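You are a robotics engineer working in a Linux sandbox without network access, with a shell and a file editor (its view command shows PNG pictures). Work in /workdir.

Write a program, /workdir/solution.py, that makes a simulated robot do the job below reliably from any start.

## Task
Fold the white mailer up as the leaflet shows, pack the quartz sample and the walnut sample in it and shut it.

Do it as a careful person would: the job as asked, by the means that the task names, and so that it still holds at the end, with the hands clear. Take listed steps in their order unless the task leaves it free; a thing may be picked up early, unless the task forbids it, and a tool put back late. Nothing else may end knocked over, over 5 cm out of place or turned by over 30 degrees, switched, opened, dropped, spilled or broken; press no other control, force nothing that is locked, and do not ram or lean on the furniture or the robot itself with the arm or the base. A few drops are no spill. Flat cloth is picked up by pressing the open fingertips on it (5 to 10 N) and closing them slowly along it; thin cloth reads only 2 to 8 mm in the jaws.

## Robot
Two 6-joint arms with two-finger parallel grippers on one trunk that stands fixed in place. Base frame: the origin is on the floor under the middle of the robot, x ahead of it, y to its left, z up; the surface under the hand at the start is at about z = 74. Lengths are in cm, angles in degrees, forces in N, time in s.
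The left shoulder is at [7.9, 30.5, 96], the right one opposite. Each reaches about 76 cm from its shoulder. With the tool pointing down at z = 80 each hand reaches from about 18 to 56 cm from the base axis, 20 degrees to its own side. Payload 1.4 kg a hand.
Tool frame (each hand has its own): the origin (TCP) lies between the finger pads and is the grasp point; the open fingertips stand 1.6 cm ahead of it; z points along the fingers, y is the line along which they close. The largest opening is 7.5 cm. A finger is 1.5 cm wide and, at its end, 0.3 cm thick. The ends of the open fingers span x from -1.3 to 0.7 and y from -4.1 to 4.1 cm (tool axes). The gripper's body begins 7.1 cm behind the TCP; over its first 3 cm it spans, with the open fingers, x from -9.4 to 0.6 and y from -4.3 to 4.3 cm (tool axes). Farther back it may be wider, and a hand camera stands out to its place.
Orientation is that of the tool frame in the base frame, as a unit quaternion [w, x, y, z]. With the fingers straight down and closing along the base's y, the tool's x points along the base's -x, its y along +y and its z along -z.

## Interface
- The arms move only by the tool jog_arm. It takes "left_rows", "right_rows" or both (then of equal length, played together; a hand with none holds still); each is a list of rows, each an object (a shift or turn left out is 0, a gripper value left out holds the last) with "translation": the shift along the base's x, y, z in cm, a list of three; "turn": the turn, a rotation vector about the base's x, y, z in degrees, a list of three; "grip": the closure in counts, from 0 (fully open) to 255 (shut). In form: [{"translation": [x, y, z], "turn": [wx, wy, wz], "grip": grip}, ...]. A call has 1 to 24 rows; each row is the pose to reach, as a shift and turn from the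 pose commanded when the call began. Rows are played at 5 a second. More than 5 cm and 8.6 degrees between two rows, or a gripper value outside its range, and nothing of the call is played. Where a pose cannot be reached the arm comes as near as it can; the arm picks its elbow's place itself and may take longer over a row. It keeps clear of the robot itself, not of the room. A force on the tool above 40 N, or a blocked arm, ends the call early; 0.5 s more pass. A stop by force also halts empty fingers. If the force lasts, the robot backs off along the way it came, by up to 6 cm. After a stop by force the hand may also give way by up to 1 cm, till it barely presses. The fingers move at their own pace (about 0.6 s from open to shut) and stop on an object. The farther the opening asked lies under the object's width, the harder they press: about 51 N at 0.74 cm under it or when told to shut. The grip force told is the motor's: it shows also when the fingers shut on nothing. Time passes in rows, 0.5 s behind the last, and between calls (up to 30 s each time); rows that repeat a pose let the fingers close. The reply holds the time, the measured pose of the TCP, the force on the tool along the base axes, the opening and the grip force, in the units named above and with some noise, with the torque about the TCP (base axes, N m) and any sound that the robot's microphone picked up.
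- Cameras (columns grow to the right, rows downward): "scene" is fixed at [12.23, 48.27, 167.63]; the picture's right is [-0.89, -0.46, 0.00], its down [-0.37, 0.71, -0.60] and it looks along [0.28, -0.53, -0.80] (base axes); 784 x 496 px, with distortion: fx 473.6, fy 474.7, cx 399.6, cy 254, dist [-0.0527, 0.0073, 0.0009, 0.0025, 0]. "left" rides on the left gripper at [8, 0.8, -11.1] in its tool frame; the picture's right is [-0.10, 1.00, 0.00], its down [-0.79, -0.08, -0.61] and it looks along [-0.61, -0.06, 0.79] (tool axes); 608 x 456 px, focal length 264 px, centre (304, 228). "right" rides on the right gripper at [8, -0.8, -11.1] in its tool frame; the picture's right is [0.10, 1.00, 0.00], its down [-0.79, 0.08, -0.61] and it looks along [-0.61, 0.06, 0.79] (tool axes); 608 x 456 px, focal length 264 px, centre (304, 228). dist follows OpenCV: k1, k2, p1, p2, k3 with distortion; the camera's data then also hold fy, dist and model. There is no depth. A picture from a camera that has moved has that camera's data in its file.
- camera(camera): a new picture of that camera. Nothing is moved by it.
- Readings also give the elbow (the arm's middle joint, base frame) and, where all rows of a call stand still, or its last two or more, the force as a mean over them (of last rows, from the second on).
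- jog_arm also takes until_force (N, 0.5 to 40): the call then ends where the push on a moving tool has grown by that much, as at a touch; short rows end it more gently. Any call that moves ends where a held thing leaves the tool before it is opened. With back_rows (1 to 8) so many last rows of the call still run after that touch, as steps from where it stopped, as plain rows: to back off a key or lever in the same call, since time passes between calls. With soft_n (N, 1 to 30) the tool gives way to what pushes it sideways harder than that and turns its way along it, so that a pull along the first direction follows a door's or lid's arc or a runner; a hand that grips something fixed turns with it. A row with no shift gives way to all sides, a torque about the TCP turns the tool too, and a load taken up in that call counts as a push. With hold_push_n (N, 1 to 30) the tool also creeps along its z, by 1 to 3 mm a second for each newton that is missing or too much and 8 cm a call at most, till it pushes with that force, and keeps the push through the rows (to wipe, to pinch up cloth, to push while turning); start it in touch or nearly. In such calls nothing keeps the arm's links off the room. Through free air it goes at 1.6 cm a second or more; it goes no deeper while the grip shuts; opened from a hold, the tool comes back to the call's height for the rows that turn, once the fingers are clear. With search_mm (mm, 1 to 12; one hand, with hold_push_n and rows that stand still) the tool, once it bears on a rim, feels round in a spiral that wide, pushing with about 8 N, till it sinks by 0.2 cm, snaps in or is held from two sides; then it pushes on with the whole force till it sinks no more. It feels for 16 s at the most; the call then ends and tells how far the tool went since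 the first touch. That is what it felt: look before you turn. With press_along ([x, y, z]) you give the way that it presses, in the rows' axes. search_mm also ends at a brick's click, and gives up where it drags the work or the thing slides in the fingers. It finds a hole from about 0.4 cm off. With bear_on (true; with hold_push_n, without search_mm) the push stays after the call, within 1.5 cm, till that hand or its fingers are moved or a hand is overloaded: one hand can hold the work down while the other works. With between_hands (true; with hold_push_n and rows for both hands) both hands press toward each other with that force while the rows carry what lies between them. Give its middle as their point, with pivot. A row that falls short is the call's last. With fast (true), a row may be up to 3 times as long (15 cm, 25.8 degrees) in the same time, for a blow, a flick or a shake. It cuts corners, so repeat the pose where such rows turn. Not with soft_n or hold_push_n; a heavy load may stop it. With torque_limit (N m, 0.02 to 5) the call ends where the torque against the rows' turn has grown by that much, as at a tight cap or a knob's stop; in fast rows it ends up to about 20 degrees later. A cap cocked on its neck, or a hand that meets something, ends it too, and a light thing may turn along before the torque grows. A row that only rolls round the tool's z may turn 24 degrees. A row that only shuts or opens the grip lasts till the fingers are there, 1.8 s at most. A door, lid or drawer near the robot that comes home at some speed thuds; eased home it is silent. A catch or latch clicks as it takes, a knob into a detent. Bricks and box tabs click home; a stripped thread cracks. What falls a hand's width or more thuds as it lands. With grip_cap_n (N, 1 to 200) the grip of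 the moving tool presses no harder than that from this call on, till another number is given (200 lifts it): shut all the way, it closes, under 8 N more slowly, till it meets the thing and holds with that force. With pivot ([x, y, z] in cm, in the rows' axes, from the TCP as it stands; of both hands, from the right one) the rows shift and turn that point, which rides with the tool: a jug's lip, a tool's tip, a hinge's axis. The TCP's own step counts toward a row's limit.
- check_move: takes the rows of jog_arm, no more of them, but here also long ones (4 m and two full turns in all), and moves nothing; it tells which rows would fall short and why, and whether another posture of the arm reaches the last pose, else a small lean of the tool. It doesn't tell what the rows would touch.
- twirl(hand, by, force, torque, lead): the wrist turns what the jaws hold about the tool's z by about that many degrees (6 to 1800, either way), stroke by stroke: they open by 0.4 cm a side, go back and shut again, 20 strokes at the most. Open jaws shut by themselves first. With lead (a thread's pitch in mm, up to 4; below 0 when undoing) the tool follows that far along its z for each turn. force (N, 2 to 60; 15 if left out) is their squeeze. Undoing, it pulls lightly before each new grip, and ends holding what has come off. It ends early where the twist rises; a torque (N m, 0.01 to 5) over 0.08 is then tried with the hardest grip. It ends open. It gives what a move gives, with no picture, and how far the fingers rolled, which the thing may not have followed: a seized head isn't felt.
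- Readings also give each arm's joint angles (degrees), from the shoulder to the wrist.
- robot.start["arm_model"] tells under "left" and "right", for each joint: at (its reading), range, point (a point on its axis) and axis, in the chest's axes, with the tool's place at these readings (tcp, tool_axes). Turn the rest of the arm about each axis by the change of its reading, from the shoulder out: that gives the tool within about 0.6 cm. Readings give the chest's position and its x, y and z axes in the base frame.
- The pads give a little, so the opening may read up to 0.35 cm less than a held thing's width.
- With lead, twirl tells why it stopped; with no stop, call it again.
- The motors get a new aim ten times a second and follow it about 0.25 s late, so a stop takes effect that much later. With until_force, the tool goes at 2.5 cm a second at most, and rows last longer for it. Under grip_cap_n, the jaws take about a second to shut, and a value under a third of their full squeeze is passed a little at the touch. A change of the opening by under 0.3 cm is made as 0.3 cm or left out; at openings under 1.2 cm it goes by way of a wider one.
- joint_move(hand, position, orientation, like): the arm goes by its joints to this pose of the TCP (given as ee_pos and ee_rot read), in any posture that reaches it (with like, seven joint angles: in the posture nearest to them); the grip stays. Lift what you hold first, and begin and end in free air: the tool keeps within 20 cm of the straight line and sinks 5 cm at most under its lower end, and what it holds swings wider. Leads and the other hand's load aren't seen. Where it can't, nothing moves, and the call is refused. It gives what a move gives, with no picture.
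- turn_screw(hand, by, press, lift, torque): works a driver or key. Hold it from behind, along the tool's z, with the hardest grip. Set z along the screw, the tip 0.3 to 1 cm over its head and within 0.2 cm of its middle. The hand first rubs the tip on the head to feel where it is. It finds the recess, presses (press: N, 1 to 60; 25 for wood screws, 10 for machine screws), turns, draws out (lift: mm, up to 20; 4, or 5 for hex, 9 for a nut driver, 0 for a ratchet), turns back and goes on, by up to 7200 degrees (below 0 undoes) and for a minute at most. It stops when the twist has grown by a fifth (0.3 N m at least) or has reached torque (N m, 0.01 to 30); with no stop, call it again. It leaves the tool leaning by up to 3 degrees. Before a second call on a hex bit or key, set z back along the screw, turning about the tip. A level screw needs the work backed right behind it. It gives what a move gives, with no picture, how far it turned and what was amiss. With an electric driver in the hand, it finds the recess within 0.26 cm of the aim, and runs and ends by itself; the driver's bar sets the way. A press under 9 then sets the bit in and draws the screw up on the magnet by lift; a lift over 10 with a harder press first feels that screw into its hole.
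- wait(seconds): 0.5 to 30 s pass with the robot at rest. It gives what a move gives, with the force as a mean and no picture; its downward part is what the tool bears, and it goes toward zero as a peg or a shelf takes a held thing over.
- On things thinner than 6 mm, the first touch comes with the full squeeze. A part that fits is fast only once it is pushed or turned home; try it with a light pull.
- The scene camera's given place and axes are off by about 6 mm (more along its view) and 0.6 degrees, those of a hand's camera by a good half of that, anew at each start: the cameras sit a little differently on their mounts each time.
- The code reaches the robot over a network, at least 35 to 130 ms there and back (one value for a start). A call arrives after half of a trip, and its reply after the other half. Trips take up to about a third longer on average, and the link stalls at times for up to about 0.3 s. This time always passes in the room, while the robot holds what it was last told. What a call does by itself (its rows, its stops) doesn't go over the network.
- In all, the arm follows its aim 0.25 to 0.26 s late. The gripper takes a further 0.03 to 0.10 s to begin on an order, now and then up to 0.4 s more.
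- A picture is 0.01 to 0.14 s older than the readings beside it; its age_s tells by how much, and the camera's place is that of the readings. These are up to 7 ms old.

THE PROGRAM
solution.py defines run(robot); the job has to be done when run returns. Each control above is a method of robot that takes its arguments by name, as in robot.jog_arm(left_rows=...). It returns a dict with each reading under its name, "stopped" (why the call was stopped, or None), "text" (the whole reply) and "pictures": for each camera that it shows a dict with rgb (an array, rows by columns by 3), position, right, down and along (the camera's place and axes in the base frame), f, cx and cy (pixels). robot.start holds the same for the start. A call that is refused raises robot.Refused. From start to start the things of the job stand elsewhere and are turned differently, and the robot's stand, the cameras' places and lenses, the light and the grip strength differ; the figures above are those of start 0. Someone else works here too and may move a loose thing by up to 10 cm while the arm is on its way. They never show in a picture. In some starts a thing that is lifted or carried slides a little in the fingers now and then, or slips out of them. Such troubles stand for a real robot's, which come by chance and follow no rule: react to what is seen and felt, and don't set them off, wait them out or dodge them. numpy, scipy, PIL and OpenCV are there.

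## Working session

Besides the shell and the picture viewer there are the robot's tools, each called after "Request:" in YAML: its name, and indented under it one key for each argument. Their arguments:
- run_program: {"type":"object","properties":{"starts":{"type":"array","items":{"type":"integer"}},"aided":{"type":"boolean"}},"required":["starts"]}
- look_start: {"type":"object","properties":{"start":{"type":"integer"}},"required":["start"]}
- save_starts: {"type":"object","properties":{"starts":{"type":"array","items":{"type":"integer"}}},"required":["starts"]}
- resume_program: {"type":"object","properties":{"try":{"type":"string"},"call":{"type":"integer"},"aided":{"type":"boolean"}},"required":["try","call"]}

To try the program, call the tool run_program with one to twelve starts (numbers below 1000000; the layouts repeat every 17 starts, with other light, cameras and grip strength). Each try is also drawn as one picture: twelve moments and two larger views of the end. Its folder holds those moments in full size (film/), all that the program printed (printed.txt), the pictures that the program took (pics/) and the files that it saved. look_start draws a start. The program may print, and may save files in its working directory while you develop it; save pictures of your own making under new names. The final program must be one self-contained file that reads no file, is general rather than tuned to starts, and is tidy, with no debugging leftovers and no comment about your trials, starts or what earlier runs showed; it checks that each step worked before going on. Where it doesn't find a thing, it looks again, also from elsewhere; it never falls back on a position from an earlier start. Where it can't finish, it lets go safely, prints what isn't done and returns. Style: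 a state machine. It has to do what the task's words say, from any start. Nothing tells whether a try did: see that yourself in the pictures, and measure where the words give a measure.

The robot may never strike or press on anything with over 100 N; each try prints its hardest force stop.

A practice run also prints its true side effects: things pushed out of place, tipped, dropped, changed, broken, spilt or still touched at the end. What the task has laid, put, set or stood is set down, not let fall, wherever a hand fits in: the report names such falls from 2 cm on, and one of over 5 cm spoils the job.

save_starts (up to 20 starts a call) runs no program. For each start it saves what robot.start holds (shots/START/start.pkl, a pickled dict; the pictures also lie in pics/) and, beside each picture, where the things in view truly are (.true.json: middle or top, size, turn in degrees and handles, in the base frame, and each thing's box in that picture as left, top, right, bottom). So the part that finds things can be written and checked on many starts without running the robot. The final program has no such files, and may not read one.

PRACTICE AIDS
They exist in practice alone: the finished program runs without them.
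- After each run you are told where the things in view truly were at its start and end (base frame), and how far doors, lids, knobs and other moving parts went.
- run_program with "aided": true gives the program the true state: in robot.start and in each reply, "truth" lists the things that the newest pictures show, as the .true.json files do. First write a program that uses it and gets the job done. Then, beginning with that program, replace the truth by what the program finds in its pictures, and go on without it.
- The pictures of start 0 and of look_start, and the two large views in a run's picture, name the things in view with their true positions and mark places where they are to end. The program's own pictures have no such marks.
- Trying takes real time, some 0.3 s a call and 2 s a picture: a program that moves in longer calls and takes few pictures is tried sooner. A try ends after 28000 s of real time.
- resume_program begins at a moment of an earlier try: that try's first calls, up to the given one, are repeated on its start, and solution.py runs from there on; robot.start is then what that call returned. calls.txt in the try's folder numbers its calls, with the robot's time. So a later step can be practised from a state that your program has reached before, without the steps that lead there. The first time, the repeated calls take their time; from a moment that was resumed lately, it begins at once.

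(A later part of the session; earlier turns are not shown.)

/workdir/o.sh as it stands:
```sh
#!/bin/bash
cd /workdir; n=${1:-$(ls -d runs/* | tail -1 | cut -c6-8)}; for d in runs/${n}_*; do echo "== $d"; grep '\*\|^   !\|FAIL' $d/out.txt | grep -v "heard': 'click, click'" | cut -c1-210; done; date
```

Request:
run_program:
  starts: [1028,5,9,12,1,6,13,10]
  aided: true

```text
start 1028: the program ran to its end; ended at 167 s after 86 calls; force stops 0; side effects: none; picture: runs/066_start1028/film.png
truly, at the start (base frame, cm): white mailer middle [45.5, -9.2, 74.1], turned -124.0 degrees; quartz sample middle [55.4, 28.0, 74.9], turned -78.0 degrees; white mailer inside top [45.8, -9.4, 74.3], turned -124.0 degrees; walnut sample middle [43.3, -39.7, 74.9], turned -2.0 degrees; white mailer right front ear middle [31.6, -14.3, 74.1], turned to -0.0 degrees (shut 90.0, open 0.0); white mailer right outer wall middle [38.2, -19.9, 74.1], turned to -0.0 degrees (shut 90.0, open 0.0); white mailer right wall top middle [36.2, -22.8, 74.1], turned to 0.0 degrees (shut 90.0, open 0.0); white mailer right inner wall middle [34.3, -25.7, 74.1], turned to 0.0 degrees (shut 90.0, open 0.0); white mailer front wall middle [38.2, -4.3, 74.1], turned to 0.0 degrees (shut 90.0, open 0.0); white mailer right back ear middle [45.9, -24.0, 74.1], turned to 0.0 degrees (shut 90.0, open 0.0); white mailer back wall middle [52.8, -14.1, 74.1], turned to -0.0 degrees (shut 90.0, open 0.0); white mailer left front ear middle [45.0, 5.6, 74.1], turned to -0.0 degrees (shut 90.0, open 0.0); white mailer right lid wing middle [53.8, -28.1, 74.1], turned to 0.0 degrees (shut 90.0, open 0.0); white mailer left outer wall middle [52.7, 1.6, 74.1], turned to -0.0 degrees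 (shut 90.0, open 0.0); white mailer lid middle [59.9, -18.9, 74.1], turned to -0.0 degrees (shut 90.0, open 0.0); white mailer left back ear middle [59.3, -4.1, 74.1], turned to 0.0 degrees (shut 90.0, open 0.0)
truly, at the end (base frame, cm): white mailer middle [45.5, -9.2, 74.1], turned -124.0 degrees; quartz sample middle [37.4, 50.0, 74.9], turned 1.0 degrees; white mailer inside top [45.8, -9.4, 74.3], turned -124.0 degrees; walnut sample middle [37.6, -49.9, 74.9], turned -1.0 degrees; white mailer right inner wall middle [34.3, -25.7, 74.1], turned to 0.0 degrees (shut 90.0, open 0.0); white mailer right wall top middle [36.2, -22.8, 74.1], turned to 0.0 degrees (shut 90.0, open 0.0); white mailer right back ear middle [45.9, -24.0, 74.1], turned to 0.0 degrees (shut 90.0, open 0.0); white mailer right lid wing middle [53.8, -28.1, 74.1], turned to 0.0 degrees (shut 90.0, open 0.0); white mailer right outer wall middle [38.2, -19.9, 74.1], turned to -0.0 degrees (shut 90.0, open 0.0); mailer leaflet middle [73.0, -53.6, 87.3], turned -70.0 degrees; white mailer right front ear middle [31.6, -14.3, 74.1], turned to -0.0 degrees (shut 90.0, open 0.0); white mailer lid middle [59.9, -18.9, 74.1], turned to -0.0 degrees (shut 90.0, open 0.0); white mailer back wall middle [52.8, -14.1, 74.1], turned to -0.0 degrees (shut 90.0, open 0.0); white mailer tuck flap middle [66.8, -23.5, 74.1], turned to -0.0 degrees (shut 90.0, open 0.0)
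truly, parts that move: white mailer right front ear turns from 90 (shut) to 0 (open) degrees: -0 at the start, -0 to -0 on the way, -0 at the end; white mailer right outer wall turns from 90 (shut) to 0 (open) degrees: -0 at the start, -0 to -0 on the way, -0 at the end; white mailer right wall top turns from 90 (shut) to 0 (open) degrees: 0 at the start, 0 to 0 on the way, 0 at the end; white mailer right inner wall turns from 90 (shut) to 0 (open) degrees: 0 at the start, 0 to 0 on the way, 0 at the end; white mailer front wall turns from 90 (shut) to 0 (open) degrees: 0 at the start, 0 to 0 on the way, 0 at the end; white mailer right back ear turns from 90 (shut) to 0 (open) degrees: 0 at the start, 0 to 0 on the way, 0 at the end; white mailer back wall turns from 90 (shut) to 0 (open) degrees: -0 at the start, -0 to -0 on the way, -0 at the end; white mailer left front ear turns from 90 (shut) to 0 (open) degrees: -0 at the start, -0 to -0 on the way, -0 at the end

start 5: the program ran to its end; ended at 192 s after 102 calls; force stops 0; side effects: none; picture: runs/066_start5/film.png
truly, at the start (base frame, cm): white mailer middle [39.0, -6.7, 74.1], turned -72.0 degrees; quartz sample middle [59.3, 19.0, 74.9], turned -28.0 degrees; white mailer inside top [39.4, -6.6, 74.3], turned -72.0 degrees; walnut sample middle [54.1, -29.7, 74.9], turned -100.0 degrees; white mailer right inner wall middle [45.1, -25.7, 74.1], turned to 0.0 degrees (shut 90.0, open 0.0); white mailer left inner wall middle [32.9, 12.3, 74.1], turned to 0.0 degrees (shut 90.0, open 0.0); white mailer right front ear middle [34.4, -20.8, 74.1], turned to -0.0 degrees (shut 90.0, open 0.0); white mailer right wall top middle [44.0, -22.4, 74.1], turned to 0.0 degrees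 (shut 90.0, open 0.0); white mailer left wall top middle [34.0, 9.0, 74.1], turned to 0.0 degrees (shut 90.0, open 0.0); white mailer right outer wall middle [43.0, -19.1, 74.1], turned to -0.0 degrees (shut 90.0, open 0.0)
truly, at the end (base frame, cm): white mailer middle [39.0, -6.7, 74.2], turned -72.0 degrees; quartz sample middle [49.7, 49.9, 74.9], turned -1.0 degrees; white mailer inside top [39.4, -6.6, 74.3], turned -72.0 degrees; walnut sample middle [32.3, -49.8, 74.9], turned -180.0 degrees; white mailer right inner wall middle [45.0, -25.7, 74.2], turned to 0.0 degrees (shut 90.0, open 0.0); white mailer right front ear middle [34.4, -20.8, 74.1], turned to 0.0 degrees (shut 90.0, open 0.0); white mailer right wall top middle [44.0, -22.4, 74.2], turned to 0.0 degrees (shut 90.0, open 0.0); white mailer right outer wall middle [42.9, -19.1, 74.2], turned to -0.0 degrees (shut 90.0, open 0.0); white mailer right back ear middle [50.9, -15.5, 74.2], turned to 0.0 degrees (shut 90.0, open 0.0); white mailer front wall middle [30.6, -9.4, 74.1], turned to 0.0 degrees (shut 90.0, open 0.0); mailer leaflet middle [73.1, -37.4, 87.3], turned -85.0 degrees; white mailer left lid wing middle [52.3, 9.1, 74.1], turned to 0.0 degrees (shut 90.0, open 0.0); white mailer left inner wall middle [32.9, 12.3, 74.2], turned to 0.0 degrees (shut 90.0, open 0.0); white mailer left back ear middle [43.6, 7.3, 74.2], turned to 0.0 degrees (shut 90.0, open 0.0); white mailer left wall top middle [34.0, 9.0, 74.2], turned to 0.0 degrees (shut 90.0, open 0.0)
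truly, parts that move: white mailer right inner wall turns from 90 (shut) to 0 (open) degrees: 0 at the start, 0 to 0 on the way, 0 at the end; white mailer left inner wall turns from 90 (shut) to 0 (open) degrees: 0 at the start, 0 to 0 on the way, 0 at the end; white mailer right front ear turns from 90 (shut) to 0 (open) degrees: -0 at the start, -0 to -0 on the way, 0 at the end; white mailer right wall top turns from 90 (shut) to 0 (open) degrees: 0 at the start, 0 to 0 on the way, 0 at the end; white mailer left wall top turns from 90 (shut) to 0 (open) degrees: 0 at the start, 0 to 0 on the way, 0 at the end; white mailer right outer wall turns from 90 (shut) to 0 (open) degrees: -0 at the start, -0 to -0 on the way, -0 at the end; white mailer right back ear turns from 90 (shut) to 0 (open) degrees: 0 at the start, 0 to 0 on the way, 0 at the end; white mailer front wall turns from 90 (shut) to 0 (open) degrees: 0 at the start, 0 to 0 on the way, 0 at the end

start 9: the program ran to its end; ended at 188 s after 106 calls; force stops 0; side effects: none; picture: runs/066_start9/film.png
truly, at the start (base frame, cm): white mailer middle [46.0, 2.8, 74.1], turned -70.0 degrees; quartz sample middle [51.6, 32.4, 74.9], turned -130.0 degrees; white mailer inside top [46.4, 2.9, 74.3], turned -70.0 degrees; walnut sample middle [49.1, -35.9, 74.9], turned 84.0 degrees; white mailer left inner wall middle [39.3, 21.5, 74.1], turned to 0.0 degrees (shut 90.0, open 0.0); white mailer left wall top middle [40.5, 18.3, 74.1], turned to 0.0 degrees (shut 90.0, open 0.0); white mailer left outer wall middle [41.6, 15.0, 74.1], turned to -0.0 degrees (shut 90.0, open 0.0); white mailer left front ear middle [33.8, 11.2, 74.1], turned to -0.0 degrees (shut 90.0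, open 0.0); white mailer left back ear middle [50.1, 17.0, 74.1], turned to 0.0 degrees (shut 90.0, open 0.0)
truly, at the end (base frame, cm): white mailer middle [46.0, 2.8, 74.1], turned -70.0 degrees; quartz sample middle [37.6, 49.9, 74.9], turned -179.0 degrees; white mailer inside top [46.4, 2.9, 74.3], turned -70.0 degrees; walnut sample middle [37.5, -50.1, 74.9], turned 1.0 degrees; white mailer left inner wall middle [39.3, 21.5, 74.1], turned to 0.0 degrees (shut 90.0, open 0.0); white mailer left wall top middle [40.5, 18.3, 74.1], turned to 0.0 degrees (shut 90.0, open 0.0); white mailer left outer wall middle [41.6, 15.0, 74.1], turned to -0.0 degrees (shut 90.0, open 0.0); white mailer left back ear middle [50.1, 17.0, 74.1], turned to 0.0 degrees (shut 90.0, open 0.0); white mailer right inner wall middle [52.6, -16.0, 74.1], turned to 0.0 degrees (shut 90.0, open 0.0); white mailer left lid wing middle [58.8, 19.0, 74.1], turned to 0.0 degrees (shut 90.0, open 0.0); white mailer left front ear middle [33.8, 11.2, 74.1], turned to -0.0 degrees (shut 90.0, open 0.0); white mailer right wall top middle [51.5, -12.8, 74.1], turned to 0.0 degrees (shut 90.0, open 0.0); mailer leaflet middle [79.0, -43.9, 87.3], turned -102.0 degrees; white mailer right outer wall middle [50.3, -9.5, 74.1], turned to -0.0 degrees (shut 90.0, open 0.0)
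truly, parts that move: white mailer left inner wall turns from 90 (shut) to 0 (open) degrees: 0 at the start, 0 to 0 on the way, 0 at the end; white mailer left wall top turns from 90 (shut) to 0 (open) degrees: 0 at the start, 0 to 0 on the way, 0 at the end; white mailer left outer wall turns from 90 (shut) to 0 (open) degrees: -0 at the start, -0 to -0 on the way, -0 at the end; white mailer left front ear turns from 90 (shut) to 0 (open) degrees: -0 at the start, -0 to -0 on the way, -0 at the end; white mailer left back ear turns from 90 (shut) to 0 (open) degrees: 0 at the start, 0 to 0 on the way, 0 at the end; white mailer left lid wing turns from 90 (shut) to 0 (open) degrees: 0 at the start, 0 to 0 on the way, 0 at the end; white mailer right inner wall turns from 90 (shut) to 0 (open) degrees: 0 at the start, 0 to 0 on the way, 0 at the end; white mailer right front ear turns from 90 (shut) to 0 (open) degrees: -0 at the start, -0 to -0 on the way, -0 at the end

start 12: the program ran to its end; ended at 198 s after 105 calls; force stops 0; side effects: none; picture: runs/066_start12/film.png
truly, at the start (base frame, cm): white mailer middle [38.3, -0.4, 74.1], turned -58.0 degrees; quartz sample middle [57.8, 34.8, 74.9], turned -142.0 degrees; white mailer inside top [38.6, -0.2, 74.3], turned -58.0 degrees; walnut sample middle [37.7, -33.0, 74.9], turned -42.0 degrees; white mailer front wall middle [30.9, -5.0, 74.1], turned to 0.0 degrees (shut 90.0, open 0.0); white mailer right front ear middle [37.3, -15.2, 74.1], turned to -0.0 degrees (shut 90.0, open 0.0); white mailer right outer wall middle [45.2, -11.4, 74.1], turned to -0.0 degrees (shut 90.0, open 0.0); white mailer right wall top middle [47.0, -14.4, 74.1], turned to 0.0 degrees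 (shut 90.0, open 0.0); white mailer left front ear middle [24.6, 5.2, 74.1], turned to -0.0 degrees (shut 90.0, open 0.0); white mailer right inner wall middle [48.8, -17.3, 74.1], turned to 0.0 degrees (shut 90.0, open 0.0); white mailer right back ear middle [52.0, -6.0, 74.1], turned to 0.0 degrees (shut 90.0, open 0.0); white mailer back wall middle [45.8, 4.2, 74.1], turned to -0.0 degrees (shut 90.0, open 0.0); white mailer left outer wall middle [31.4, 10.6, 74.1], turned to -0.0 degrees (shut 90.0, open 0.0); white mailer left wall top middle [29.6, 13.6, 74.1], turned to 0.0 degrees (shut 90.0, open 0.0); white mailer left back ear middle [39.3, 14.4, 74.1], turned to 0.0 degrees (shut 90.0, open 0.0); white mailer left inner wall middle [27.8, 16.5, 74.1], turned to 0.0 degrees (shut 90.0, open 0.0)
truly, at the end (base frame, cm): white mailer middle [38.3, -0.4, 74.1], turned -58.0 degrees; quartz sample middle [49.8, 49.8, 74.9], turned -180.0 degrees; white mailer inside top [38.6, -0.2, 74.3], turned -58.0 degrees; walnut sample middle [32.3, -49.9, 74.9], turned 0.0 degrees; white mailer left lid wing middle [47.3, 18.2, 74.1], turned to 0.0 degrees (shut 90.0, open 0.0); white mailer right front ear middle [37.3, -15.2, 74.1], turned to -0.0 degrees (shut 90.0, open 0.0); white mailer right inner wall middle [48.8, -17.3, 74.1], turned to 0.0 degrees (shut 90.0, open 0.0); white mailer left back ear middle [39.3, 14.4, 74.1], turned to 0.0 degrees (shut 90.0, open 0.0); white mailer tuck flap middle [60.2, 13.2, 74.1], turned to -0.0 degrees (shut 90.0, open 0.0); white mailer right wall top middle [47.0, -14.4, 74.1], turned to 0.0 degrees (shut 90.0, open 0.0); white mailer left inner wall middle [27.8, 16.5, 74.1], turned to 0.0 degrees (shut 90.0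, open 0.0); white mailer right outer wall middle [45.2, -11.4, 74.1], turned to -0.0 degrees (shut 90.0, open 0.0); white mailer lid middle [53.1, 8.8, 74.1], turned to -0.0 degrees (shut 90.0, open 0.0); white mailer left wall top middle [29.6, 13.6, 74.1], turned to 0.0 degrees (shut 90.0, open 0.0); white mailer left outer wall middle [31.4, 10.6, 74.1], turned to -0.0 degrees (shut 90.0, open 0.0)
truly, parts that move: white mailer front wall turns from 90 (shut) to 0 (open) degrees: 0 at the start, 0 to 0 on the way, 0 at the end; white mailer right front ear turns from 90 (shut) to 0 (open) degrees: -0 at the start, -0 to -0 on the way, -0 at the end; white mailer right outer wall turns from 90 (shut) to 0 (open) degrees: -0 at the start, -0 to -0 on the way, -0 at the end; white mailer right wall top turns from 90 (shut) to 0 (open) degrees: 0 at the start, 0 to 0 on the way, 0 at the end; white mailer left front ear turns from 90 (shut) to 0 (open) degrees: -0 at the start, -0 to -0 on the way, -0 at the end; white mailer right inner wall turns from 90 (shut) to 0 (open) degrees: 0 at the start, 0 to 0 on the way, 0 at the end; white mailer right back ear turns from 90 (shut) to 0 (open) degrees: 0 at the start, 0 to 0 on the way, 0 at the end; white mailer back wall turns from 90 (shut) to 0 (open) degrees: -0 at the start, -0 to -0 on the way, -0 at the end

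start 1: the program ran to its end; ended at 208 s after 124 calls; force stops 0; side effects: none; picture: runs/066_start1/film.png
truly, at the start (base frame, cm): white mailer middle [41.5, -7.7, 74.1], turned -74.0 degrees; quartz sample middle [37.2, 21.2, 74.9], turned 24.0 degrees; white mailer inside top [41.9, -7.6, 74.3], turned -74.0 degrees; walnut sample middle [33.5, -48.5, 74.9], turned -23.0 degrees; white mailer left front ear middle [29.9, 1.5, 74.1], turned to -0.0 degrees (shut 90.0, open 0.0); white mailer right front ear middle [36.4, -21.6, 74.1], turned to -0.0 degrees (shut 90.0, open 0.0); white mailer left wall top middle [37.1, 8.2, 74.1], turned to 0.0 degrees (shut 90.0, open 0.0); white mailer left outer wall middle [38.0, 4.8, 74.1], turned to -0.0 degrees (shut 90.0, open 0.0); white mailer left inner wall middle [36.2, 11.5, 74.1], turned to 0.0 degrees (shut 90.0, open 0.0); white mailer front wall middle [33.1, -10.1, 74.1], turned to 0.0 degrees (shut 90.0, open 0.0); white mailer right outer wall middle [45.0, -20.2, 74.1], turned to -0.0 degrees (shut 90.0, open 0.0); white mailer right wall top middle [45.9, -23.6, 74.1], turned to 0.0 degrees (shut 90.0, open 0.0); white mailer right inner wall middle [46.9, -26.9, 74.1], turned to 0.0 degrees (shut 90.0, open 0.0); white mailer left back ear middle [46.6, 6.2, 74.1], turned to 0.0 degrees (shut 90.0, open 0.0); white mailer right back ear middle [53.1, -16.9, 74.1], turned to 0.0 degrees (shut 90.0, open 0.0); white mailer back wall middle [50.0, -5.3, 74.1], turned to -0.0 degrees (shut 90.0, open 0.0)
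truly, at the end (base frame, cm): white mailer middle [41.5, -7.7, 74.1], turned -74.0 degrees; quartz sample middle [45.1, 50.0, 74.9], turned 1.0 degrees; white mailer inside top [41.9, -7.6, 74.3], turned -74.0 degrees; walnut sample middle [36.5, -43.1, 74.9], turned -23.0 degrees; white mailer right inner wall middle [46.9, -26.9, 74.1], turned to 0.0 degrees (shut 90.0, open 0.0); white mailer right front ear middle [36.4, -21.6, 74.1], turned to -0.0 degrees (shut 90.0, open 0.0); white mailer right wall top middle [45.9, -23.6, 74.1], turned to 0.0 degrees (shut 90.0, open 0.0); white mailer right outer wall middle [45.0, -20.2, 74.1], turned to -0.0 degrees (shut 90.0, open 0.0); white mailer right back ear middle [53.1, -16.9, 74.1], turned to 0.0 degrees (shut 90.0, open 0.0); mailer leaflet middle [68.9, -46.0, 87.3], turned -79.0 degrees; white mailer front wall middle [33.1, -10.1, 74.1], turned to 0.0 degrees (shut 90.0, open 0.0); white mailer right lid wing middle [61.3, -13.6, 74.1], turned to 0.0 degrees (shut 90.0, open 0.0); white mailer back wall middle [50.0, -5.3, 74.1], turned to -0.0 degrees (shut 90.0, open 0.0); white mailer left inner wall middle [36.2, 11.5, 74.1], turned to 0.0 degrees (shut 90.0, open 0.0); white mailer left wall top middle [37.1, 8.2, 74.1], turned to 0.0 degrees (shut 90.0, open 0.0); white mailer left lid wing middle [55.4, 7.6, 74.1], turned to 0.0 degrees (shut 90.0, open 0.0)
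truly, parts that move: white mailer left front ear turns from 90 (shut) to 0 (open) degrees: -0 at the start, -0 to -0 on the way, -0 at the end; white mailer right front ear turns from 90 (shut) to 0 (open) degrees: -0 at the start, -0 to -0 on the way, -0 at the end; white mailer left wall top turns from 90 (shut) to 0 (open) degrees: 0 at the start, 0 to 0 on the way, 0 at the end; white mailer left outer wall turns from 90 (shut) to 0 (open) degrees: -0 at the start, -0 to -0 on the way, -0 at the end; white mailer left inner wall turns from 90 (shut) to 0 (open) degrees: 0 at the start, 0 to 0 on the way, 0 at the end; white mailer front wall turns from 90 (shut) to 0 (open) degrees: 0 at the start, 0 to 0 on the way, 0 at the end; white mailer right outer wall turns from 90 (shut) to 0 (open) degrees: -0 at the start, -0 to -0 on the way, -0 at the end; white mailer right wall top turns from 90 (shut) to 0 (open) degrees: 0 at the start, 0 to 0 on the way, 0 at the end

start 6: the program ran to its end; ended at 318 s after 161 calls; force stops 1, the hardest at 47 N; side effects: walnut sample on the floor; picture: runs/066_start6/film.png
truly, at the start (base frame, cm): white mailer middle [40.3, -5.1, 74.1], turned -121.0 degrees; quartz sample middle [36.6, 18.6, 74.9], turned -48.0 degrees; white mailer inside top [40.6, -5.3, 74.3], turned -121.0 degrees; walnut sample middle [50.0, -51.8, 74.9], turned 62.0 degrees; white mailer right wall top middle [31.7, -19.2, 74.1], turned to 0.0 degrees (shut 90.0, open 0.0); white mailer right outer wall middle [33.5, -16.2, 74.1], turned to -0.0 degrees (shut 90.0, open 0.0); white mailer right inner wall middle [29.9, -22.1, 74.1], turned to 0.0 degrees (shut 90.0, open 0.0); white mailer right back ear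 middle [41.4, -19.9, 74.1], turned to 0.0 degrees (shut 90.0, open 0.0); white mailer right front ear middle [26.6, -10.8, 74.1], turned to -0.0 degrees (shut 90.0, open 0.0); white mailer right lid wing middle [49.5, -23.6, 74.1], turned to 0.0 degrees (shut 90.0, open 0.0); white mailer back wall middle [47.8, -9.7, 74.1], turned to -0.0 degrees (shut 90.0, open 0.0); white mailer front wall middle [32.8, -0.5, 74.1], turned to 0.0 degrees (shut 90.0, open 0.0); white mailer lid middle [55.2, -14.2, 74.1], turned to -0.0 degrees (shut 90.0, open 0.0); white mailer tuck flap middle [62.2, -18.5, 74.1], turned to -0.0 degrees (shut 90.0, open 0.0); white mailer left back ear middle [53.9, 0.6, 74.1], turned to 0.0 degrees (shut 90.0, open 0.0); white mailer left outer wall middle [47.0, 6.0, 74.1], turned to -0.0 degrees (shut 90.0, open 0.0)
truly, at the end (base frame, cm): white mailer middle [32.8, -66.4, 74.2], turned -128.0 degrees; quartz sample middle [42.2, 12.6, 74.9], turned -19.0 degrees; white mailer left front ear middle [33.4, -51.6, 74.2], turned to -0.0 degrees (shut 90.0, open 0.0); white mailer front wall middle [25.9, -61.0, 74.2], turned to 0.0 degrees (shut 90.0, open 0.0); white mailer left outer wall middle [40.8, -56.2, 74.2], turned to -0.0 degrees (shut 90.0, open 0.0); white mailer left wall top middle [43.0, -53.4, 74.2], turned to -0.0 degrees (shut 90.0, open 0.0); white mailer left inner wall middle [45.1, -50.7, 74.2], turned to 0.0 degrees (shut 90.0, open 0.0); white mailer right front ear middle [18.6, -70.5, 74.2], turned to 0.0 degrees (shut 90.0, open 0.0); white mailer left back ear middle [47.0, -62.3, 74.2], turned to 0.0 degrees (shut 90.0, open 0.0); white mailer back wall middle [39.7, -71.9, 74.2], turned to -0.0 degrees (shut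 90.0, open 0.0); white mailer right outer wall middle [24.8, -76.7, 74.2], turned to 0.0 degrees (shut 90.0, open 0.0); white mailer right wall top middle [22.6, -79.4, 74.2], turned to -0.1 degrees (shut 90.0, open 0.0); white mailer left lid wing middle [53.4, -68.5, 74.2], turned to 0.0 degrees (shut 90.0, open 0.0); white mailer right back ear middle [32.2, -81.2, 74.2], turned to 0.0 degrees (shut 90.0, open 0.0); white mailer right inner wall middle [20.5, -82.1, 74.1], turned to -0.0 degrees (shut 90.0, open 0.0); white mailer lid middle [46.5, -77.2, 74.2], turned to 0.0 degrees (shut 90.0, open 0.0)
truly, parts that move: white mailer right wall top turns from 90 (shut) to 0 (open) degrees: 0 at the start, -0.1 to 0 on the way, -0.1 at the end; white mailer right outer wall turns from 90 (shut) to 0 (open) degrees: -0 at the start, -0 to -0 on the way, 0 at the end; white mailer right inner wall turns from 90 (shut) to 0 (open) degrees: 0 at the start, 0 to 0 on the way, -0 at the end; white mailer right back ear turns from 90 (shut) to 0 (open) degrees: 0 at the start, 0 to 0 on the way, 0 at the end; white mailer right front ear turns from 90 (shut) to 0 (open) degrees: -0 at the start, -0 to -0 on the way, 0 at the end; white mailer right lid wing turns from 90 (shut) to 0 (open) degrees: 0 at the start, 0 to 0 on the way, 0 at the end; white mailer back wall turns from 90 (shut) to 0 (open) degrees: -0 at the start, -0 to -0 on the way, -0 at the end; white mailer front wall turns from 90 (shut) to 0 (open) degrees: 0 at the start, 0 to 0 on the way, 0 at the end
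Setback while trying to move the samples aside: the left hand finds no clear way.
Setback while trying to move the samples aside: a move was cut short.
Setback while trying to move the samples aside: a sample's way is blocked.
Setback while trying to move the samples aside: the right hand finds no clear way.
Not done: move the samples aside; slide the blank to the edge; take hold of the front wall; crease the back wall; raise the back wall; crease the front wall; raise the front wall; fold the ears in; roll and lock the side walls; pack the samples; fold the lid's wings in; crease the lid; crease the tuck flap; tuck the flap in; shut the lid.

start 13: the program ran to its end; ended at 163 s after 97 calls; force stops 0; side effects: none; picture: runs/066_start13/film.png
truly, at the start (base frame, cm): white mailer middle [44.4, -20.4, 74.1], turned -60.0 degrees; quartz sample middle [48.6, 5.9, 74.9], turned -73.0 degrees; white mailer inside top [44.7, -20.2, 74.3], turned -60.0 degrees; walnut sample middle [42.7, -53.8, 74.9], turned -155.0 degrees; white mailer front wall middle [36.7, -24.8, 74.1], turned to 0.0 degrees (shut 90.0, open 0.0); white mailer left front ear middle [30.9, -14.3, 74.1], turned to -0.0 degrees (shut 90.0, open 0.0); white mailer right front ear middle [42.8, -35.2, 74.1], turned to -0.0 degrees (shut 90.0, open 0.0); white mailer left outer wall middle [37.9, -9.2, 74.1], turned to -0.0 degrees (shut 90.0, open 0.0); white mailer left wall top middle [36.2, -6.1, 74.1], turned to 0.0 degrees (shut 90.0, open 0.0); white mailer right outer wall middle [50.8, -31.7, 74.1], turned to -0.0 degrees (shut 90.0, open 0.0); white mailer left inner wall middle [34.5, -3.2, 74.1], turned to 0.0 degrees (shut 90.0, open 0.0); white mailer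 right wall top middle [52.5, -34.8, 74.1], turned to 0.0 degrees (shut 90.0, open 0.0); white mailer back wall middle [52.0, -16.1, 74.1], turned to -0.0 degrees (shut 90.0, open 0.0); white mailer left back ear middle [45.9, -5.7, 74.1], turned to 0.0 degrees (shut 90.0, open 0.0); white mailer right inner wall middle [54.2, -37.7, 74.1], turned to 0.0 degrees (shut 90.0, open 0.0); white mailer right back ear middle [57.8, -26.6, 74.1], turned to 0.0 degrees (shut 90.0, open 0.0)
truly, at the end (base frame, cm): white mailer middle [44.4, -20.4, 74.1], turned -60.0 degrees; quartz sample middle [37.4, 49.9, 74.9], turned -2.0 degrees; white mailer inside top [44.7, -20.2, 74.3], turned -60.0 degrees; walnut sample middle [41.0, -46.0, 74.9], turned -155.0 degrees; white mailer right front ear middle [42.8, -35.2, 74.1], turned to -0.0 degrees (shut 90.0, open 0.0); white mailer right inner wall middle [54.2, -37.7, 74.1], turned to 0.0 degrees (shut 90.0, open 0.0); white mailer right wall top middle [52.5, -34.8, 74.1], turned to 0.0 degrees (shut 90.0, open 0.0); white mailer right outer wall middle [50.8, -31.7, 74.1], turned to -0.0 degrees (shut 90.0, open 0.0); white mailer front wall middle [36.7, -24.8, 74.1], turned to 0.0 degrees (shut 90.0, open 0.0); white mailer right back ear middle [57.8, -26.6, 74.1], turned to 0.0 degrees (shut 90.0, open 0.0); white mailer back wall middle [52.0, -16.1, 74.1], turned to -0.0 degrees (shut 90.0, open 0.0); white mailer left front ear middle [30.9, -14.3, 74.1], turned to -0.0 degrees (shut 90.0, open 0.0); white mailer right lid wing middle [65.0, -21.4, 74.1], turned to 0.0 degrees (shut 90.0, open 0.0); mailer leaflet middle [77.6, -45.3, 87.3], turned -107.0 degrees; white mailer left outer wall middle [37.9, -9.2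, 74.1], turned to -0.0 degrees (shut 90.0, open 0.0); white mailer lid middle [59.5, -11.8, 74.1], turned to -0.0 degrees (shut 90.0, open 0.0)
truly, parts that move: white mailer front wall turns from 90 (shut) to 0 (open) degrees: 0 at the start, 0 to 0 on the way, 0 at the end; white mailer left front ear turns from 90 (shut) to 0 (open) degrees: -0 at the start, -0 to -0 on the way, -0 at the end; white mailer right front ear turns from 90 (shut) to 0 (open) degrees: -0 at the start, -0 to -0 on the way, -0 at the end; white mailer left outer wall turns from 90 (shut) to 0 (open) degrees: -0 at the start, -0 to -0 on the way, -0 at the end; white mailer left wall top turns from 90 (shut) to 0 (open) degrees: 0 at the start, 0 to 0 on the way, 0 at the end; white mailer right outer wall turns from 90 (shut) to 0 (open) degrees: -0 at the start, -0 to -0 on the way, -0 at the end; white mailer left inner wall turns from 90 (shut) to 0 (open) degrees: 0 at the start, 0 to 0 on the way, 0 at the end; white mailer right wall top turns from 90 (shut) to 0 (open) degrees: 0 at the start, 0 to 0 on the way, 0 at the end

start 10: the program ran to its end; ended at 207 s after 120 calls; force stops 0; side effects: none; picture: runs/066_start10/film.png
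truly, at the start (base frame, cm): white mailer middle [31.3, -10.9, 74.1], turned -129.0 degrees; quartz sample middle [33.0, 28.2, 74.9], turned 170.0 degrees; white mailer inside top [31.7, -11.1, 74.3], turned -129.0 degrees; walnut sample middle [26.2, -50.2, 74.9], turned -145.0 degrees; white mailer right lid wing middle [37.9, -30.5, 74.1], turned to 0.0 degrees (shut 90.0, open 0.0); white mailer right back ear middle [30.5, -25.7, 74.1], turned to 0.0 degrees (shut 90.0, open 0.0); white mailer lid middle [44.9, -21.9, 74.1], turned to -0.0 degrees (shut 90.0, open 0.0); white mailer back wall middle [38.2, -16.5, 74.1], turned to -0.0 degrees (shut 90.0, open 0.0); white mailer right outer wall middle [23.1, -21.0, 74.1], turned to -0.0 degrees (shut 90.0, open 0.0); white mailer right wall top middle [20.9, -23.7, 74.1], turned to 0.0 degrees (shut 90.0, open 0.0); white mailer right inner wall middle [18.8, -26.3, 74.1], turned to 0.0 degrees (shut 90.0, open 0.0); white mailer tuck flap middle [51.3, -27.1, 74.1], turned to -0.0 degrees (shut 90.0, open 0.0); white mailer right front ear middle [17.0, -14.7, 74.1], turned to -0.0 degrees (shut 90.0, open 0.0); white mailer left lid wing middle [51.9, -13.4, 74.1], turned to 0.0 degrees (shut 90.0, open 0.0); white mailer left back ear middle [45.6, -7.1, 74.1], turned to 0.0 degrees (shut 90.0, open 0.0); white mailer front wall middle [24.5, -5.3, 74.1], turned to 0.0 degrees (shut 90.0, open 0.0)
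truly, at the end (base frame, cm): white mailer middle [31.3, -10.9, 74.1], turned -129.0 degrees; quartz sample middle [45.1, 49.9, 74.9], turned -178.0 degrees; white mailer inside top [31.7, -11.1, 74.3], turned -129.0 degrees; walnut sample middle [36.5, -43.4, 74.9], turned -144.0 degrees; white mailer right lid wing middle [37.9, -30.5, 74.1], turned to 0.0 degrees (shut 90.0, open 0.0); white mailer right back ear middle [30.5, -25.7, 74.1], turned to 0.0 degrees (shut 90.0, open 0.0); white mailer tuck flap middle [51.3, -27.1, 74.1], turned to -0.0 degrees (shut 90.0, open 0.0); white mailer lid middle [44.9, -21.9, 74.1], turned to -0.0 degrees (shut 90.0, open 0.0); white mailer right inner wall middle [18.8, -26.3, 74.1], turned to 0.0 degrees (shut 90.0, open 0.0); white mailer right wall top middle [20.9, -23.7, 74.1], turned to 0.0 degrees (shut 90.0, open 0.0); white mailer right outer wall middle [23.1, -21.0, 74.1], turned to -0.0 degrees (shut 90.0, open 0.0); white mailer back wall middle [38.2, -16.5, 74.1], turned to -0.0 degrees (shut 90.0, open 0.0); mailer leaflet middle [69.3, -50.8, 87.3], turned -103.0 degrees; white mailer left lid wing middle [51.9, -13.4, 74.1], turned to 0.0 degrees (shut 90.0, open 0.0); white mailer right front ear middle [17.0, -14.7, 74.1], turned to -0.0 degrees (shut 90.0, open 0.0); white mailer left back ear middle [45.6, -7.1, 74.1], turned to 0.0 degrees (shut 90.0, open 0.0)
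truly, parts that move: white mailer right lid wing turns from 90 (shut) to 0 (open) degrees: 0 at the start, 0 to 0 on the way, 0 at the end; white mailer right back ear turns from 90 (shut) to 0 (open) degrees: 0 at the start, 0 to 0 on the way, 0 at the end; white mailer lid turns from 90 (shut) to 0 (open) degrees: -0 at the start, -0 to -0 on the way, -0 at the end; white mailer back wall turns from 90 (shut) to 0 (open) degrees: -0 at the start, -0 to -0 on the way, -0 at the end; white mailer right outer wall turns from 90 (shut) to 0 (open) degrees: -0 at the start, -0 to -0 on the way, -0 at the end; white mailer right wall top turns from 90 (shut) to 0 (open) degrees: 0 at the start, 0 to 0 on the way, 0 at the end; white mailer right inner wall turns from 90 (shut) to 0 (open) degrees: 0 at the start, 0 to 0 on the way, 0 at the end; white mailer tuck flap turns from 90 (shut) to 0 (open) degrees: -0 at the start, -0 to -0 on the way, -0 at the end
```

```bash
cd /workdir; cp keep/final_v1.py solution.py; ./o.sh 066 | grep -v start6 | cut -c1-170 | grep -v '\*explore' | head -90; echo; cat runs/066_start6/out.txt | cut -c1-220
```

```text
== runs/066_start1
[68 t=126 w5.2] *clear_samples: [41.5, -7.7, 74.1] y-74.0 t0 
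* before left [([37.0, 21.0], 20), ([33.5, -48.5], 156)] true [([37.2, 21.2], 24.0), ([33.5, -48.5], -23.0)]
[72 t=138 w5.7] *pressed 0.4: [41.5, -7.7, 74.1] y-74.0 t0  | l s[-0.1 0 -0.5] F[1 -1 8] o0.0
[73 t=141 w5.9] *drawn: [41.5, -7.7, 74.1] y-74.0 t0  | l s[0.8 0.5 -0.5] F[-1 -3 4] o0.0
* after [([37.7, 32.4], 20), ([33.5, -48.5], 156)] true [([37.6, 31.6], 32.0), ([33.5, -48.5], -23.0)]
* before right [([37.7, 32.4], 20), ([33.5, -48.5], 156)] true [([37.6, 31.6], 32.0), ([33.5, -48.5], -23.0)]
[81 t=149 w6.4] *pressed 0.6: [41.5, -7.7, 74.1] y-74.0 t0  | r s[0.1 0.1 -0.8] F[1 -2 12] o0.0
[82 t=152 w6.5] *drawn: [41.5, -7.7, 74.1] y-74.0 t0  | r s[1.4 0.1 -0.8] F[-4 -0 4] o0.0
* after [([37.7, 32.4], 20), ([38.6, -44.1], 156)] true [([37.6, 31.6], 32.0), ([38.5, -44.1], -23.0)]
*    taken q[37.5, 31.7] in[-39 7 0.8] t0 w[38.5, -44.1] in[34.2 -12.9 0.8] t0
*    down q[45.1, 50.0] in[-54.5 19.4 0.8] t0 w[38.5, -44.1] in[34.2 -12.9 0.8] t0
*    taken q[45.1, 50.0] in[-54.5 19.4 0.8] t0 w[38.5, -44.1] in[34.2 -12.9 0.8] t0
*    down q[45.1, 50.0] in[-54.5 19.4 0.8] t0 w[26.1, -41.0] in[27.8 -24 0.8] t0
* before right [([45.5, 50.0], 0), ([26.0, -40.9], 156)] true [([45.1, 50.0], 1.0), ([26.1, -41.0], -24.0)]
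[107 t=189 w8.4] *pressed 0.4: [41.5, -7.7, 74.1] y-74.0 t0  | r s[0.2 0 -0.6] F[3 0 13] o0.0
[108 t=192 w8.5] *drawn: [41.5, -7.7, 74.1] y-74.0 t0  | r s[1.1 -0.3 -0.6] F[-4 2 4] o0.0
* after [([45.5, 50.0], 0), ([36.6, -43.2], 156)] true [([45.1, 50.0], 1.0), ([36.4, -43.3], -24.0)]
*    taken q[45.1, 50.0] in[-54.5 19.4 0.8] t0 w[36.5, -43.1] in[32.7 -14.6 0.8] t0
[121 t=208 w9.3] *drag_blank: [41.5, -7.7, 74.1] y-74.0 t0 
FAIL RuntimeError('until') ['run:2118', 't:2244']
== runs/066_start10
[67 t=125 w5.3] *clear_samples: [31.3, -10.9, 74.1] y-129.0 t0 
* before left [([33.0, 28.0], 168), ([26.0, -50.0], 28)] true [([33.0, 28.2], 170.0), ([26.2, -50.2], -145.0)]
[71 t=136 w5.8] *pressed 0.4: [31.3, -10.9, 74.1] y-129.0 t0  | l s[0.1 -0.1 -0.6] F[2 -1 14] o0.0
[72 t=140 w6.0] *drawn: [31.3, -10.9, 74.1] y-129.0 t0  | l s[1.1 0.9 -0.7] F[-4 -2 4] o0.0
* after [([36.7, 38.1], 168), ([26.0, -50.0], 28)] true [([36.5, 37.7], -178.0), ([26.2, -50.2], -145.0)]
* before right [([36.7, 38.1], 168), ([26.0, -50.0], 28)] true [([36.5, 37.7], -178.0), ([26.2, -50.2], -145.0)]
[79 t=146 w6.4] *pressed 0.4: [31.3, -10.9, 74.1] y-129.0 t0  | r s[-0 -0.2 -0.5] F[2 -2 9] o0.0
[80 t=150 w6.6] *drawn: [31.3, -10.9, 74.1] y-129.0 t0  | r s[0.9 -0.1 -0.5] F[-3 2 3] o0.0
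* after [([36.7, 38.1], 168), ([36.2, -45.1], 28)] true [([36.5, 37.7], -178.0), ([36.0, -45.6], -145.0)]
*    taken q[36.5, 37.9] in[-41.2 -26.7 0.8] t0 w[36.0, -45.6] in[24 25.5 0.8] t0
*    down q[45.1, 49.9] in[-55.9 -27.5 0.8] t0 w[36.0, -45.6] in[24 25.5 0.8] t0
*    taken q[45.1, 49.9] in[-55.9 -27.5 0.8] t0 w[36.0, -45.4] in[23.9 25.4 0.8] t0
*    down q[45.1, 49.9] in[-55.9 -27.5 0.8] t0 w[26.0, -41.0] in[26.7 14.8 0.8] t0
* before right [([45.5, 50.0], 0), ([26.0, -41.0], 36)] true [([45.1, 49.9], -178.0), ([26.0, -41.0], -144.0)]
[103 t=185 w8.2] *pressed 0.4: [31.3, -10.9, 74.1] y-129.0 t0  | r s[0 -0.1 -0.5] F[2 -1 13] o0.0
[104 t=188 w8.4] *drawn: [31.3, -10.9, 74.1] y-129.0 t0  | r s[0.8 -0.2 -0.5] F[-3 1 2] o0.0
* after [([45.5, 50.0], 0), ([36.9, -43.3], 36)] true [([45.1, 49.9], -178.0), ([36.6, -43.5], -143.0)]
*    taken q[45.1, 49.9] in[-55.9 -27.5 0.8] t0 w[36.5, -43.4] in[22 24.5 0.8] t0
   ! 114 stopped in row 2 (right hand): the force on the tool changed by as much as was asked; the  {}
[117 t=206 w9.3] *drag_blank: [31.3, -10.9, 74.1] y-129.0 t0 
FAIL RuntimeError('until') ['run:2118', 't:2244']
== runs/066_start1028
[66 t=124 w5.2] *clear_samples: [45.5, -9.2, 74.1] y-124.0 t0 
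*    taken q[55.7, 28.1] in[-36.6 -12.4 0.8] t0 w[43.3, -39.7] in[26.5 15.2 0.8] t0
*    down q[37.4, 50.0] in[-44.5 -39.8 0.8] t1 w[43.3, -39.7] in[26.5 15.2 0.8] t0
*    taken q[37.4, 50.0] in[-44.5 -39.8 0.8] t0 w[43.2, -39.4] in[26.3 15 0.8] t0
*    down q[37.4, 50.0] in[-44.5 -39.8 0.8] t0 w[37.6, -49.9] in[38.2 16.2 0.8] t0
[83 t=167 w7.2] *drag_blank: [45.5, -9.2, 74.1] y-124.0 t0 
FAIL RuntimeError('until') ['run:2118', 't:2244']
== runs/066_start12
[68 t=136 w5.6] *clear_samples: [38.3, -0.4, 74.1] y-58.0 t0 
* before left [([59.5, 36.0], 144), ([37.5, -33.0], 136)] true [([57.8, 34.8], -142.0), ([37.7, -33.0], -42.0)]
[72 t=148 w6.2] *pressed 0.4: [38.3, -0.4, 74.1] y-58.0 t0  | l s[-0.1 0 -0.6] F[-7 -0 11] o0.0
[73 t=151 w6.4] *drawn: [38.3, -0.4, 74.1] y-58.0 t0  | l s[-1.6 -0 -0.8] F[3 0 4] o0.0
* after [([50.0, 40.6], 144), ([37.5, -33.0], 136)] true [([50.6, 38.4], -112.0), ([37.7, -33.0], -42.0)]
* before right [([50.0, 40.6], 144), ([37.5, -33.0], 136)] true [([50.6, 38.4], -112.0), ([37.7, -33.0], -42.0)]
[80 t=159 w6.8] *pressed 0.4: [38.3, -0.4, 74.1] y-58.0 t0  | r s[-0 -0.1 -0.5] F[3 0 9] o0.0
[81 t=162 w6.9] *drawn: [38.3, -0.4, 74.1] y-58.0 t0  | r s[0.5 -0.7 -0.6] F[-3 2 4] o0.0
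* after [([50.0, 40.6], 144), ([39.5, -43.3], 136)] true [([50.6, 38.4], -112.0), ([39.4, -42.3], -43.0)]
*    taken q[50.7, 38.4] in[-26.3 31.1 0.8] t0 w[39.4, -42.3] in[36.1 -21.3 0.8] t0
*    down q[49.8, 49.8] in[-36.5 36.4 0.8] t0 w[39.4, -42.3] in[36.1 -21.3 0.8] t0
*    taken q[49.8, 49.8] in[-36.5 36.4 0.8] t0 w[39.4, -42.3] in[36.1 -21.3 0.8] t0
*    down q[49.8, 49.8] in[-36.5 36.4 0.8] t0 w[32.3, -49.9] in[38.8 -31.3 0.8] t0
[102 t=198 w8.8] *drag_blank: [38.3, -0.4, 74.1] y-58.0 t0 
FAIL RuntimeError('until') ['run:2118', 't:2244']
== runs/066_start13
[67 t=116 w4.7] *clear_samples: [44.4, -20.4, 74.1] y-60.0 t0 
* before left [([48.5, 6.5], 108), ([43.0, -53.5], 20)] true [([48.6, 5.9], -73.0), ([42.7, -53.8], -155.0)]
[72 t=130 w5.3] *pressed 0.6: [44.4, -20.4, 74.1] y-60.0 t0  | l s[0.2 0.1 -0.6] F[-2 1 11] o0.0
[73 t=133 w5.5] *drawn: [44.4, -20.4, 74.1] y-60.0 t0  | l s[-1.4 1.9 -0.7] F[2 -5 8] o0.0
* after [([47.4, 16.3], 108), ([43.0, -53.5], 20)] true [([47.8, 15.4], -74.0), ([42.7, -53.8], -155.0)]
* before right [([47.4, 16.3], 108), ([43.0, -53.5], 20)] true [([47.8, 15.4], -74.0), ([42.7, -53.8], -155.0)]
[82 t=142 w6.0] *pressed 0.8: [44.4, -20.4, 74.1] y-60.0 t0  | r s[0.2 0.2 -0.7] F[-3 1 9] o0.0
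[83 t=145 w6.2] *drawn: [44.4, -20.4, 74.1] y-60.0 t0  | r s[-0.5 1.7 -0.7] F[-0 -3 13] o0.0
* after [([47.4, 16.3], 108), ([41.0, -45.7], 20)] true [([47.8, 15.4], -74.0), ([41.0, -46.0], -155.0)]
*    taken q[47.7, 15.3] in[-29.3 20.7 0.8] t0 w[41.0, -46.0] in[20.5 -15.7 0.8] t0
*    down q[37.4, 49.9] in[-64.4 29.1 0.8] t0 w[41.0, -46.0] in[20.5 -15.7 0.8] t0
[94 t=162 w7.1] *drag_blank: [44.4, -20.4, 74.1] y-60.0 t0 
FAIL RuntimeError('until') ['run:2118', 't:2244']
== runs/066_start5
[67 t=131 w5.5] *clear_samples: [39.0, -6.7, 74.1] y-72.0 t0 
* before left [([59.5, 18.5], 152), ([54.0, -30.0], 80)] true [([59.3, 19.0], -28.0), ([54.1, -29.7], -100.0)]
[71 t=144 w6.1] *pressed 0.4: [39.0, -6.7, 74.1] y-72.0 t0  | l s[-0.1 0.1 -0.6] F[-3 1 10] o0.0
[72 t=147 w6.3] *drawn: [39.0, -6.7, 74.1] y-72.0 t0  | l s[-1.6 0.7 -0.8] F[3 -2 3] o0.0
* after [([53.8, 27.4], 152), ([54.0, -30.0], 80)] true [([54.8, 25.8], -33.0), ([54.1, -29.7], -100.0)]
* before right [([53.8, 27.4], 152), ([54.0, -30.0], 80)] true [([54.8, 25.8], -33.0), ([54.1, -29.7], -100.0)]
[79 t=154 w6.7] *pressed 0.4: [39.0, -6.7, 74.1] y-72.0 t0  | r s[0.1 0 -0.5] F[-6 0 10] o0.0
[80 t=158 w6.9] *drawn: [39.0, -6.7, 74.2] y-72.0 t0  | r s[-1.6 -0.2 -0.7] F[3 3 4] o0.0

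[0 t=0 w0.0] *explore: [40.3, -5.1, 74.1] y-121.0 t0 
SAVE 0
      seen [40.1 -5.2 74.2] y-121.3 t0  (0.89 of 2075)
[66 t=116] seen: [40.3, -5.1, 74.1] y-121.0 t0 
[66 t=116] samples [(array([70, 63]), 0), (array([36.5, 18.5]), 136)] edge 23.4: [40.3, -5.1, 74.1] y-121.0 t0 
[66 t=116 w4.8] *clear_samples: [40.3, -5.1, 74.1] y-121.0 t0 
SAVE 66
* before left [([70.0, 63.0], 0), ([36.5, 18.5], 136)] true [([36.6, 18.6], -48.0), ([50.0, -51.8], 62.0)]
[67 t=116 w5.1] *SETBACK the left hand finds no clear way: [40.3, -5.1, 74.1] y-121.0 t0  | l s[0 0 0] F[0 0 0] o7.51 | r s[0 0 0] F[1 -2 0] o7.51
[77 t=139 w5.8] *seen: [40.3, -5.1, 74.1] y-121.0 t0  | l s[-0 -0 -0.1] F[-2 0 -1] o7.51 | r s[-0 0.1 0] F[-1 -0 -1] o7.51
[77 t=139 w5.8] *STATE clear_samples: [40.3, -5.1, 74.1] y-121.0 t0  | l s[-0 -0 -0.1] F[-2 0 -1] o7.51 | r s[-0 0.1 0] F[-1 -0 -1] o7.51
* before right [([70.0, 63.0], 0), ([36.5, 18.5], 136)] true [([36.6, 18.6], -48.0), ([50.0, -51.8], 62.0)]
[88 t=165 w7.0] **pressed 1.4: [40.3, -5.1, 74.1] y-121.0 t0  | r s[-0.7 -1.3 -1.6] F[0 -1 6] o0.0
   ! 89  {'right hand out of reach, approached as far as the arm can': 'row 7 (row 7: the arm would meet the other arm; short by 0.6 cm and 0.0 degrees)'}
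[89 t=167 w7.1] **SETBACK a move was cut short: [40.3, -5.1, 74.1] y-121.0 t0  | l s[-0.2 0.6 -0.1] F[0 -1 0] o7.49 | r s[0 0 0] F[-1 1 5] o0.0
[99 t=180 w7.8] **seen: [40.3, -5.1, 74.1] y-121.0 t0  | l s[0 -0.2 -0.1] F[-2 0 -1] o7.51 | r s[0.9 1.8 1.8] F[-1 -0 -1] o0.0
[99 t=180 w7.8] **STATE clear_samples: [40.3, -5.1, 74.1] y-121.0 t0  | l s[0 -0.2 -0.1] F[-2 0 -1] o7.51 | r s[0.9 1.8 1.8] F[-1 -0 -1] o0.0
* before right [([70.0, 63.0], 0), ([36.5, 18.5], 136)] true [([36.7, 18.6], -48.0), ([50.0, -51.8], 62.0)]
[103 t=188 w8.1] ***pressed 0.4: [40.3, -5.1, 74.1] y-121.0 t0  | r s[-0 0.2 -0.4] F[-4 -6 16] o0.0
[104 t=191 w8.3] ***drawn: [41.7, -8.8, 74.2] y-119.0 t0  | r s[0.8 0.9 1] F[1 2 0] o0.0
* after [([70.0, 63.0], 0), ([36.4, 5.6], 136)] true [([37.7, 20.3], -46.0), ([50.0, -51.8], 62.0)]
[119 t=218 w9.6] **samples [(array([44, 63.5]), 0), (array([38, 20.5]), 120)] edge 23.4: [41.6, -9.4, 74.2] y-117.0 t0 
* before right [([44.0, 63.5], 0), ([38.0, 20.5], 120)] true [([37.7, 20.3], -46.0), ([50.0, -51.8], 62.0)]
[124 t=228 w10.0] ***pressed 0.4: [41.6, -9.4, 74.2] y-117.0 t0  | r s[1 1.7 -0.1] F[-4 -6 24] o0.0
[125 t=231 w10.1] ***drawn: [41.6, -9.6, 74.2] y-117.0 t0  | r s[-0.4 -1.8 -0.4] F[-0 7 8] o0.0
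* after [([44.0, 63.5], 0), ([38.8, 10.4], 120)] true [([39.4, 12.4], -46.0), ([50.0, -51.8], 62.0)]
[134 t=247 w10.9] **taken: [42.1, -9.6, 74.2] y-119.0 t0  | r s[0.8 1.1 0.4] F[-3 -0 16] o5.33
   ! 136  {'heard': 'thud'}
   ! 137 stopped in row 3 (right hand): the force on the tool passed its limit at 47 N (the reading {}
[137 t=256 w11.7] **down: [32.8, -66.4, 74.2] y-128.0 t0  | r s[0 0 0] F[-2 2 12] o5.24
[139 t=263 w12.1] **SETBACK a sample's way is blocked: [32.8, -66.4, 74.2] y-128.0 t0  | l s[0 0 0] F[0 -0 0] o7.51 | r s[0.4 0.8 0.1] F[-0 3 6] o5.2
[146 t=276 w12.8] **SETBACK the right hand finds no clear way: [32.8, -66.4, 74.2] y-128.0 t0  | l s[0 -0 0.1] F[3 -2 1] o7.51 | r s[0.2 0.8 0.8] F[1 2 -1] o7.2
[158 t=318 w14.3] ***end: [32.8, -66.4, 74.2] y-128.0 t0  | l s[0 0 0] F[-0 -1 -0] o7.51 | r s[0.4 0.9 0.5] F[2 -1 -0] o7.51
* q[42.2, 12.6] in[-68 -41.2 0.8] t0 w[36.2, -91.4] in[17.6 18.1 -73.2] t0
```

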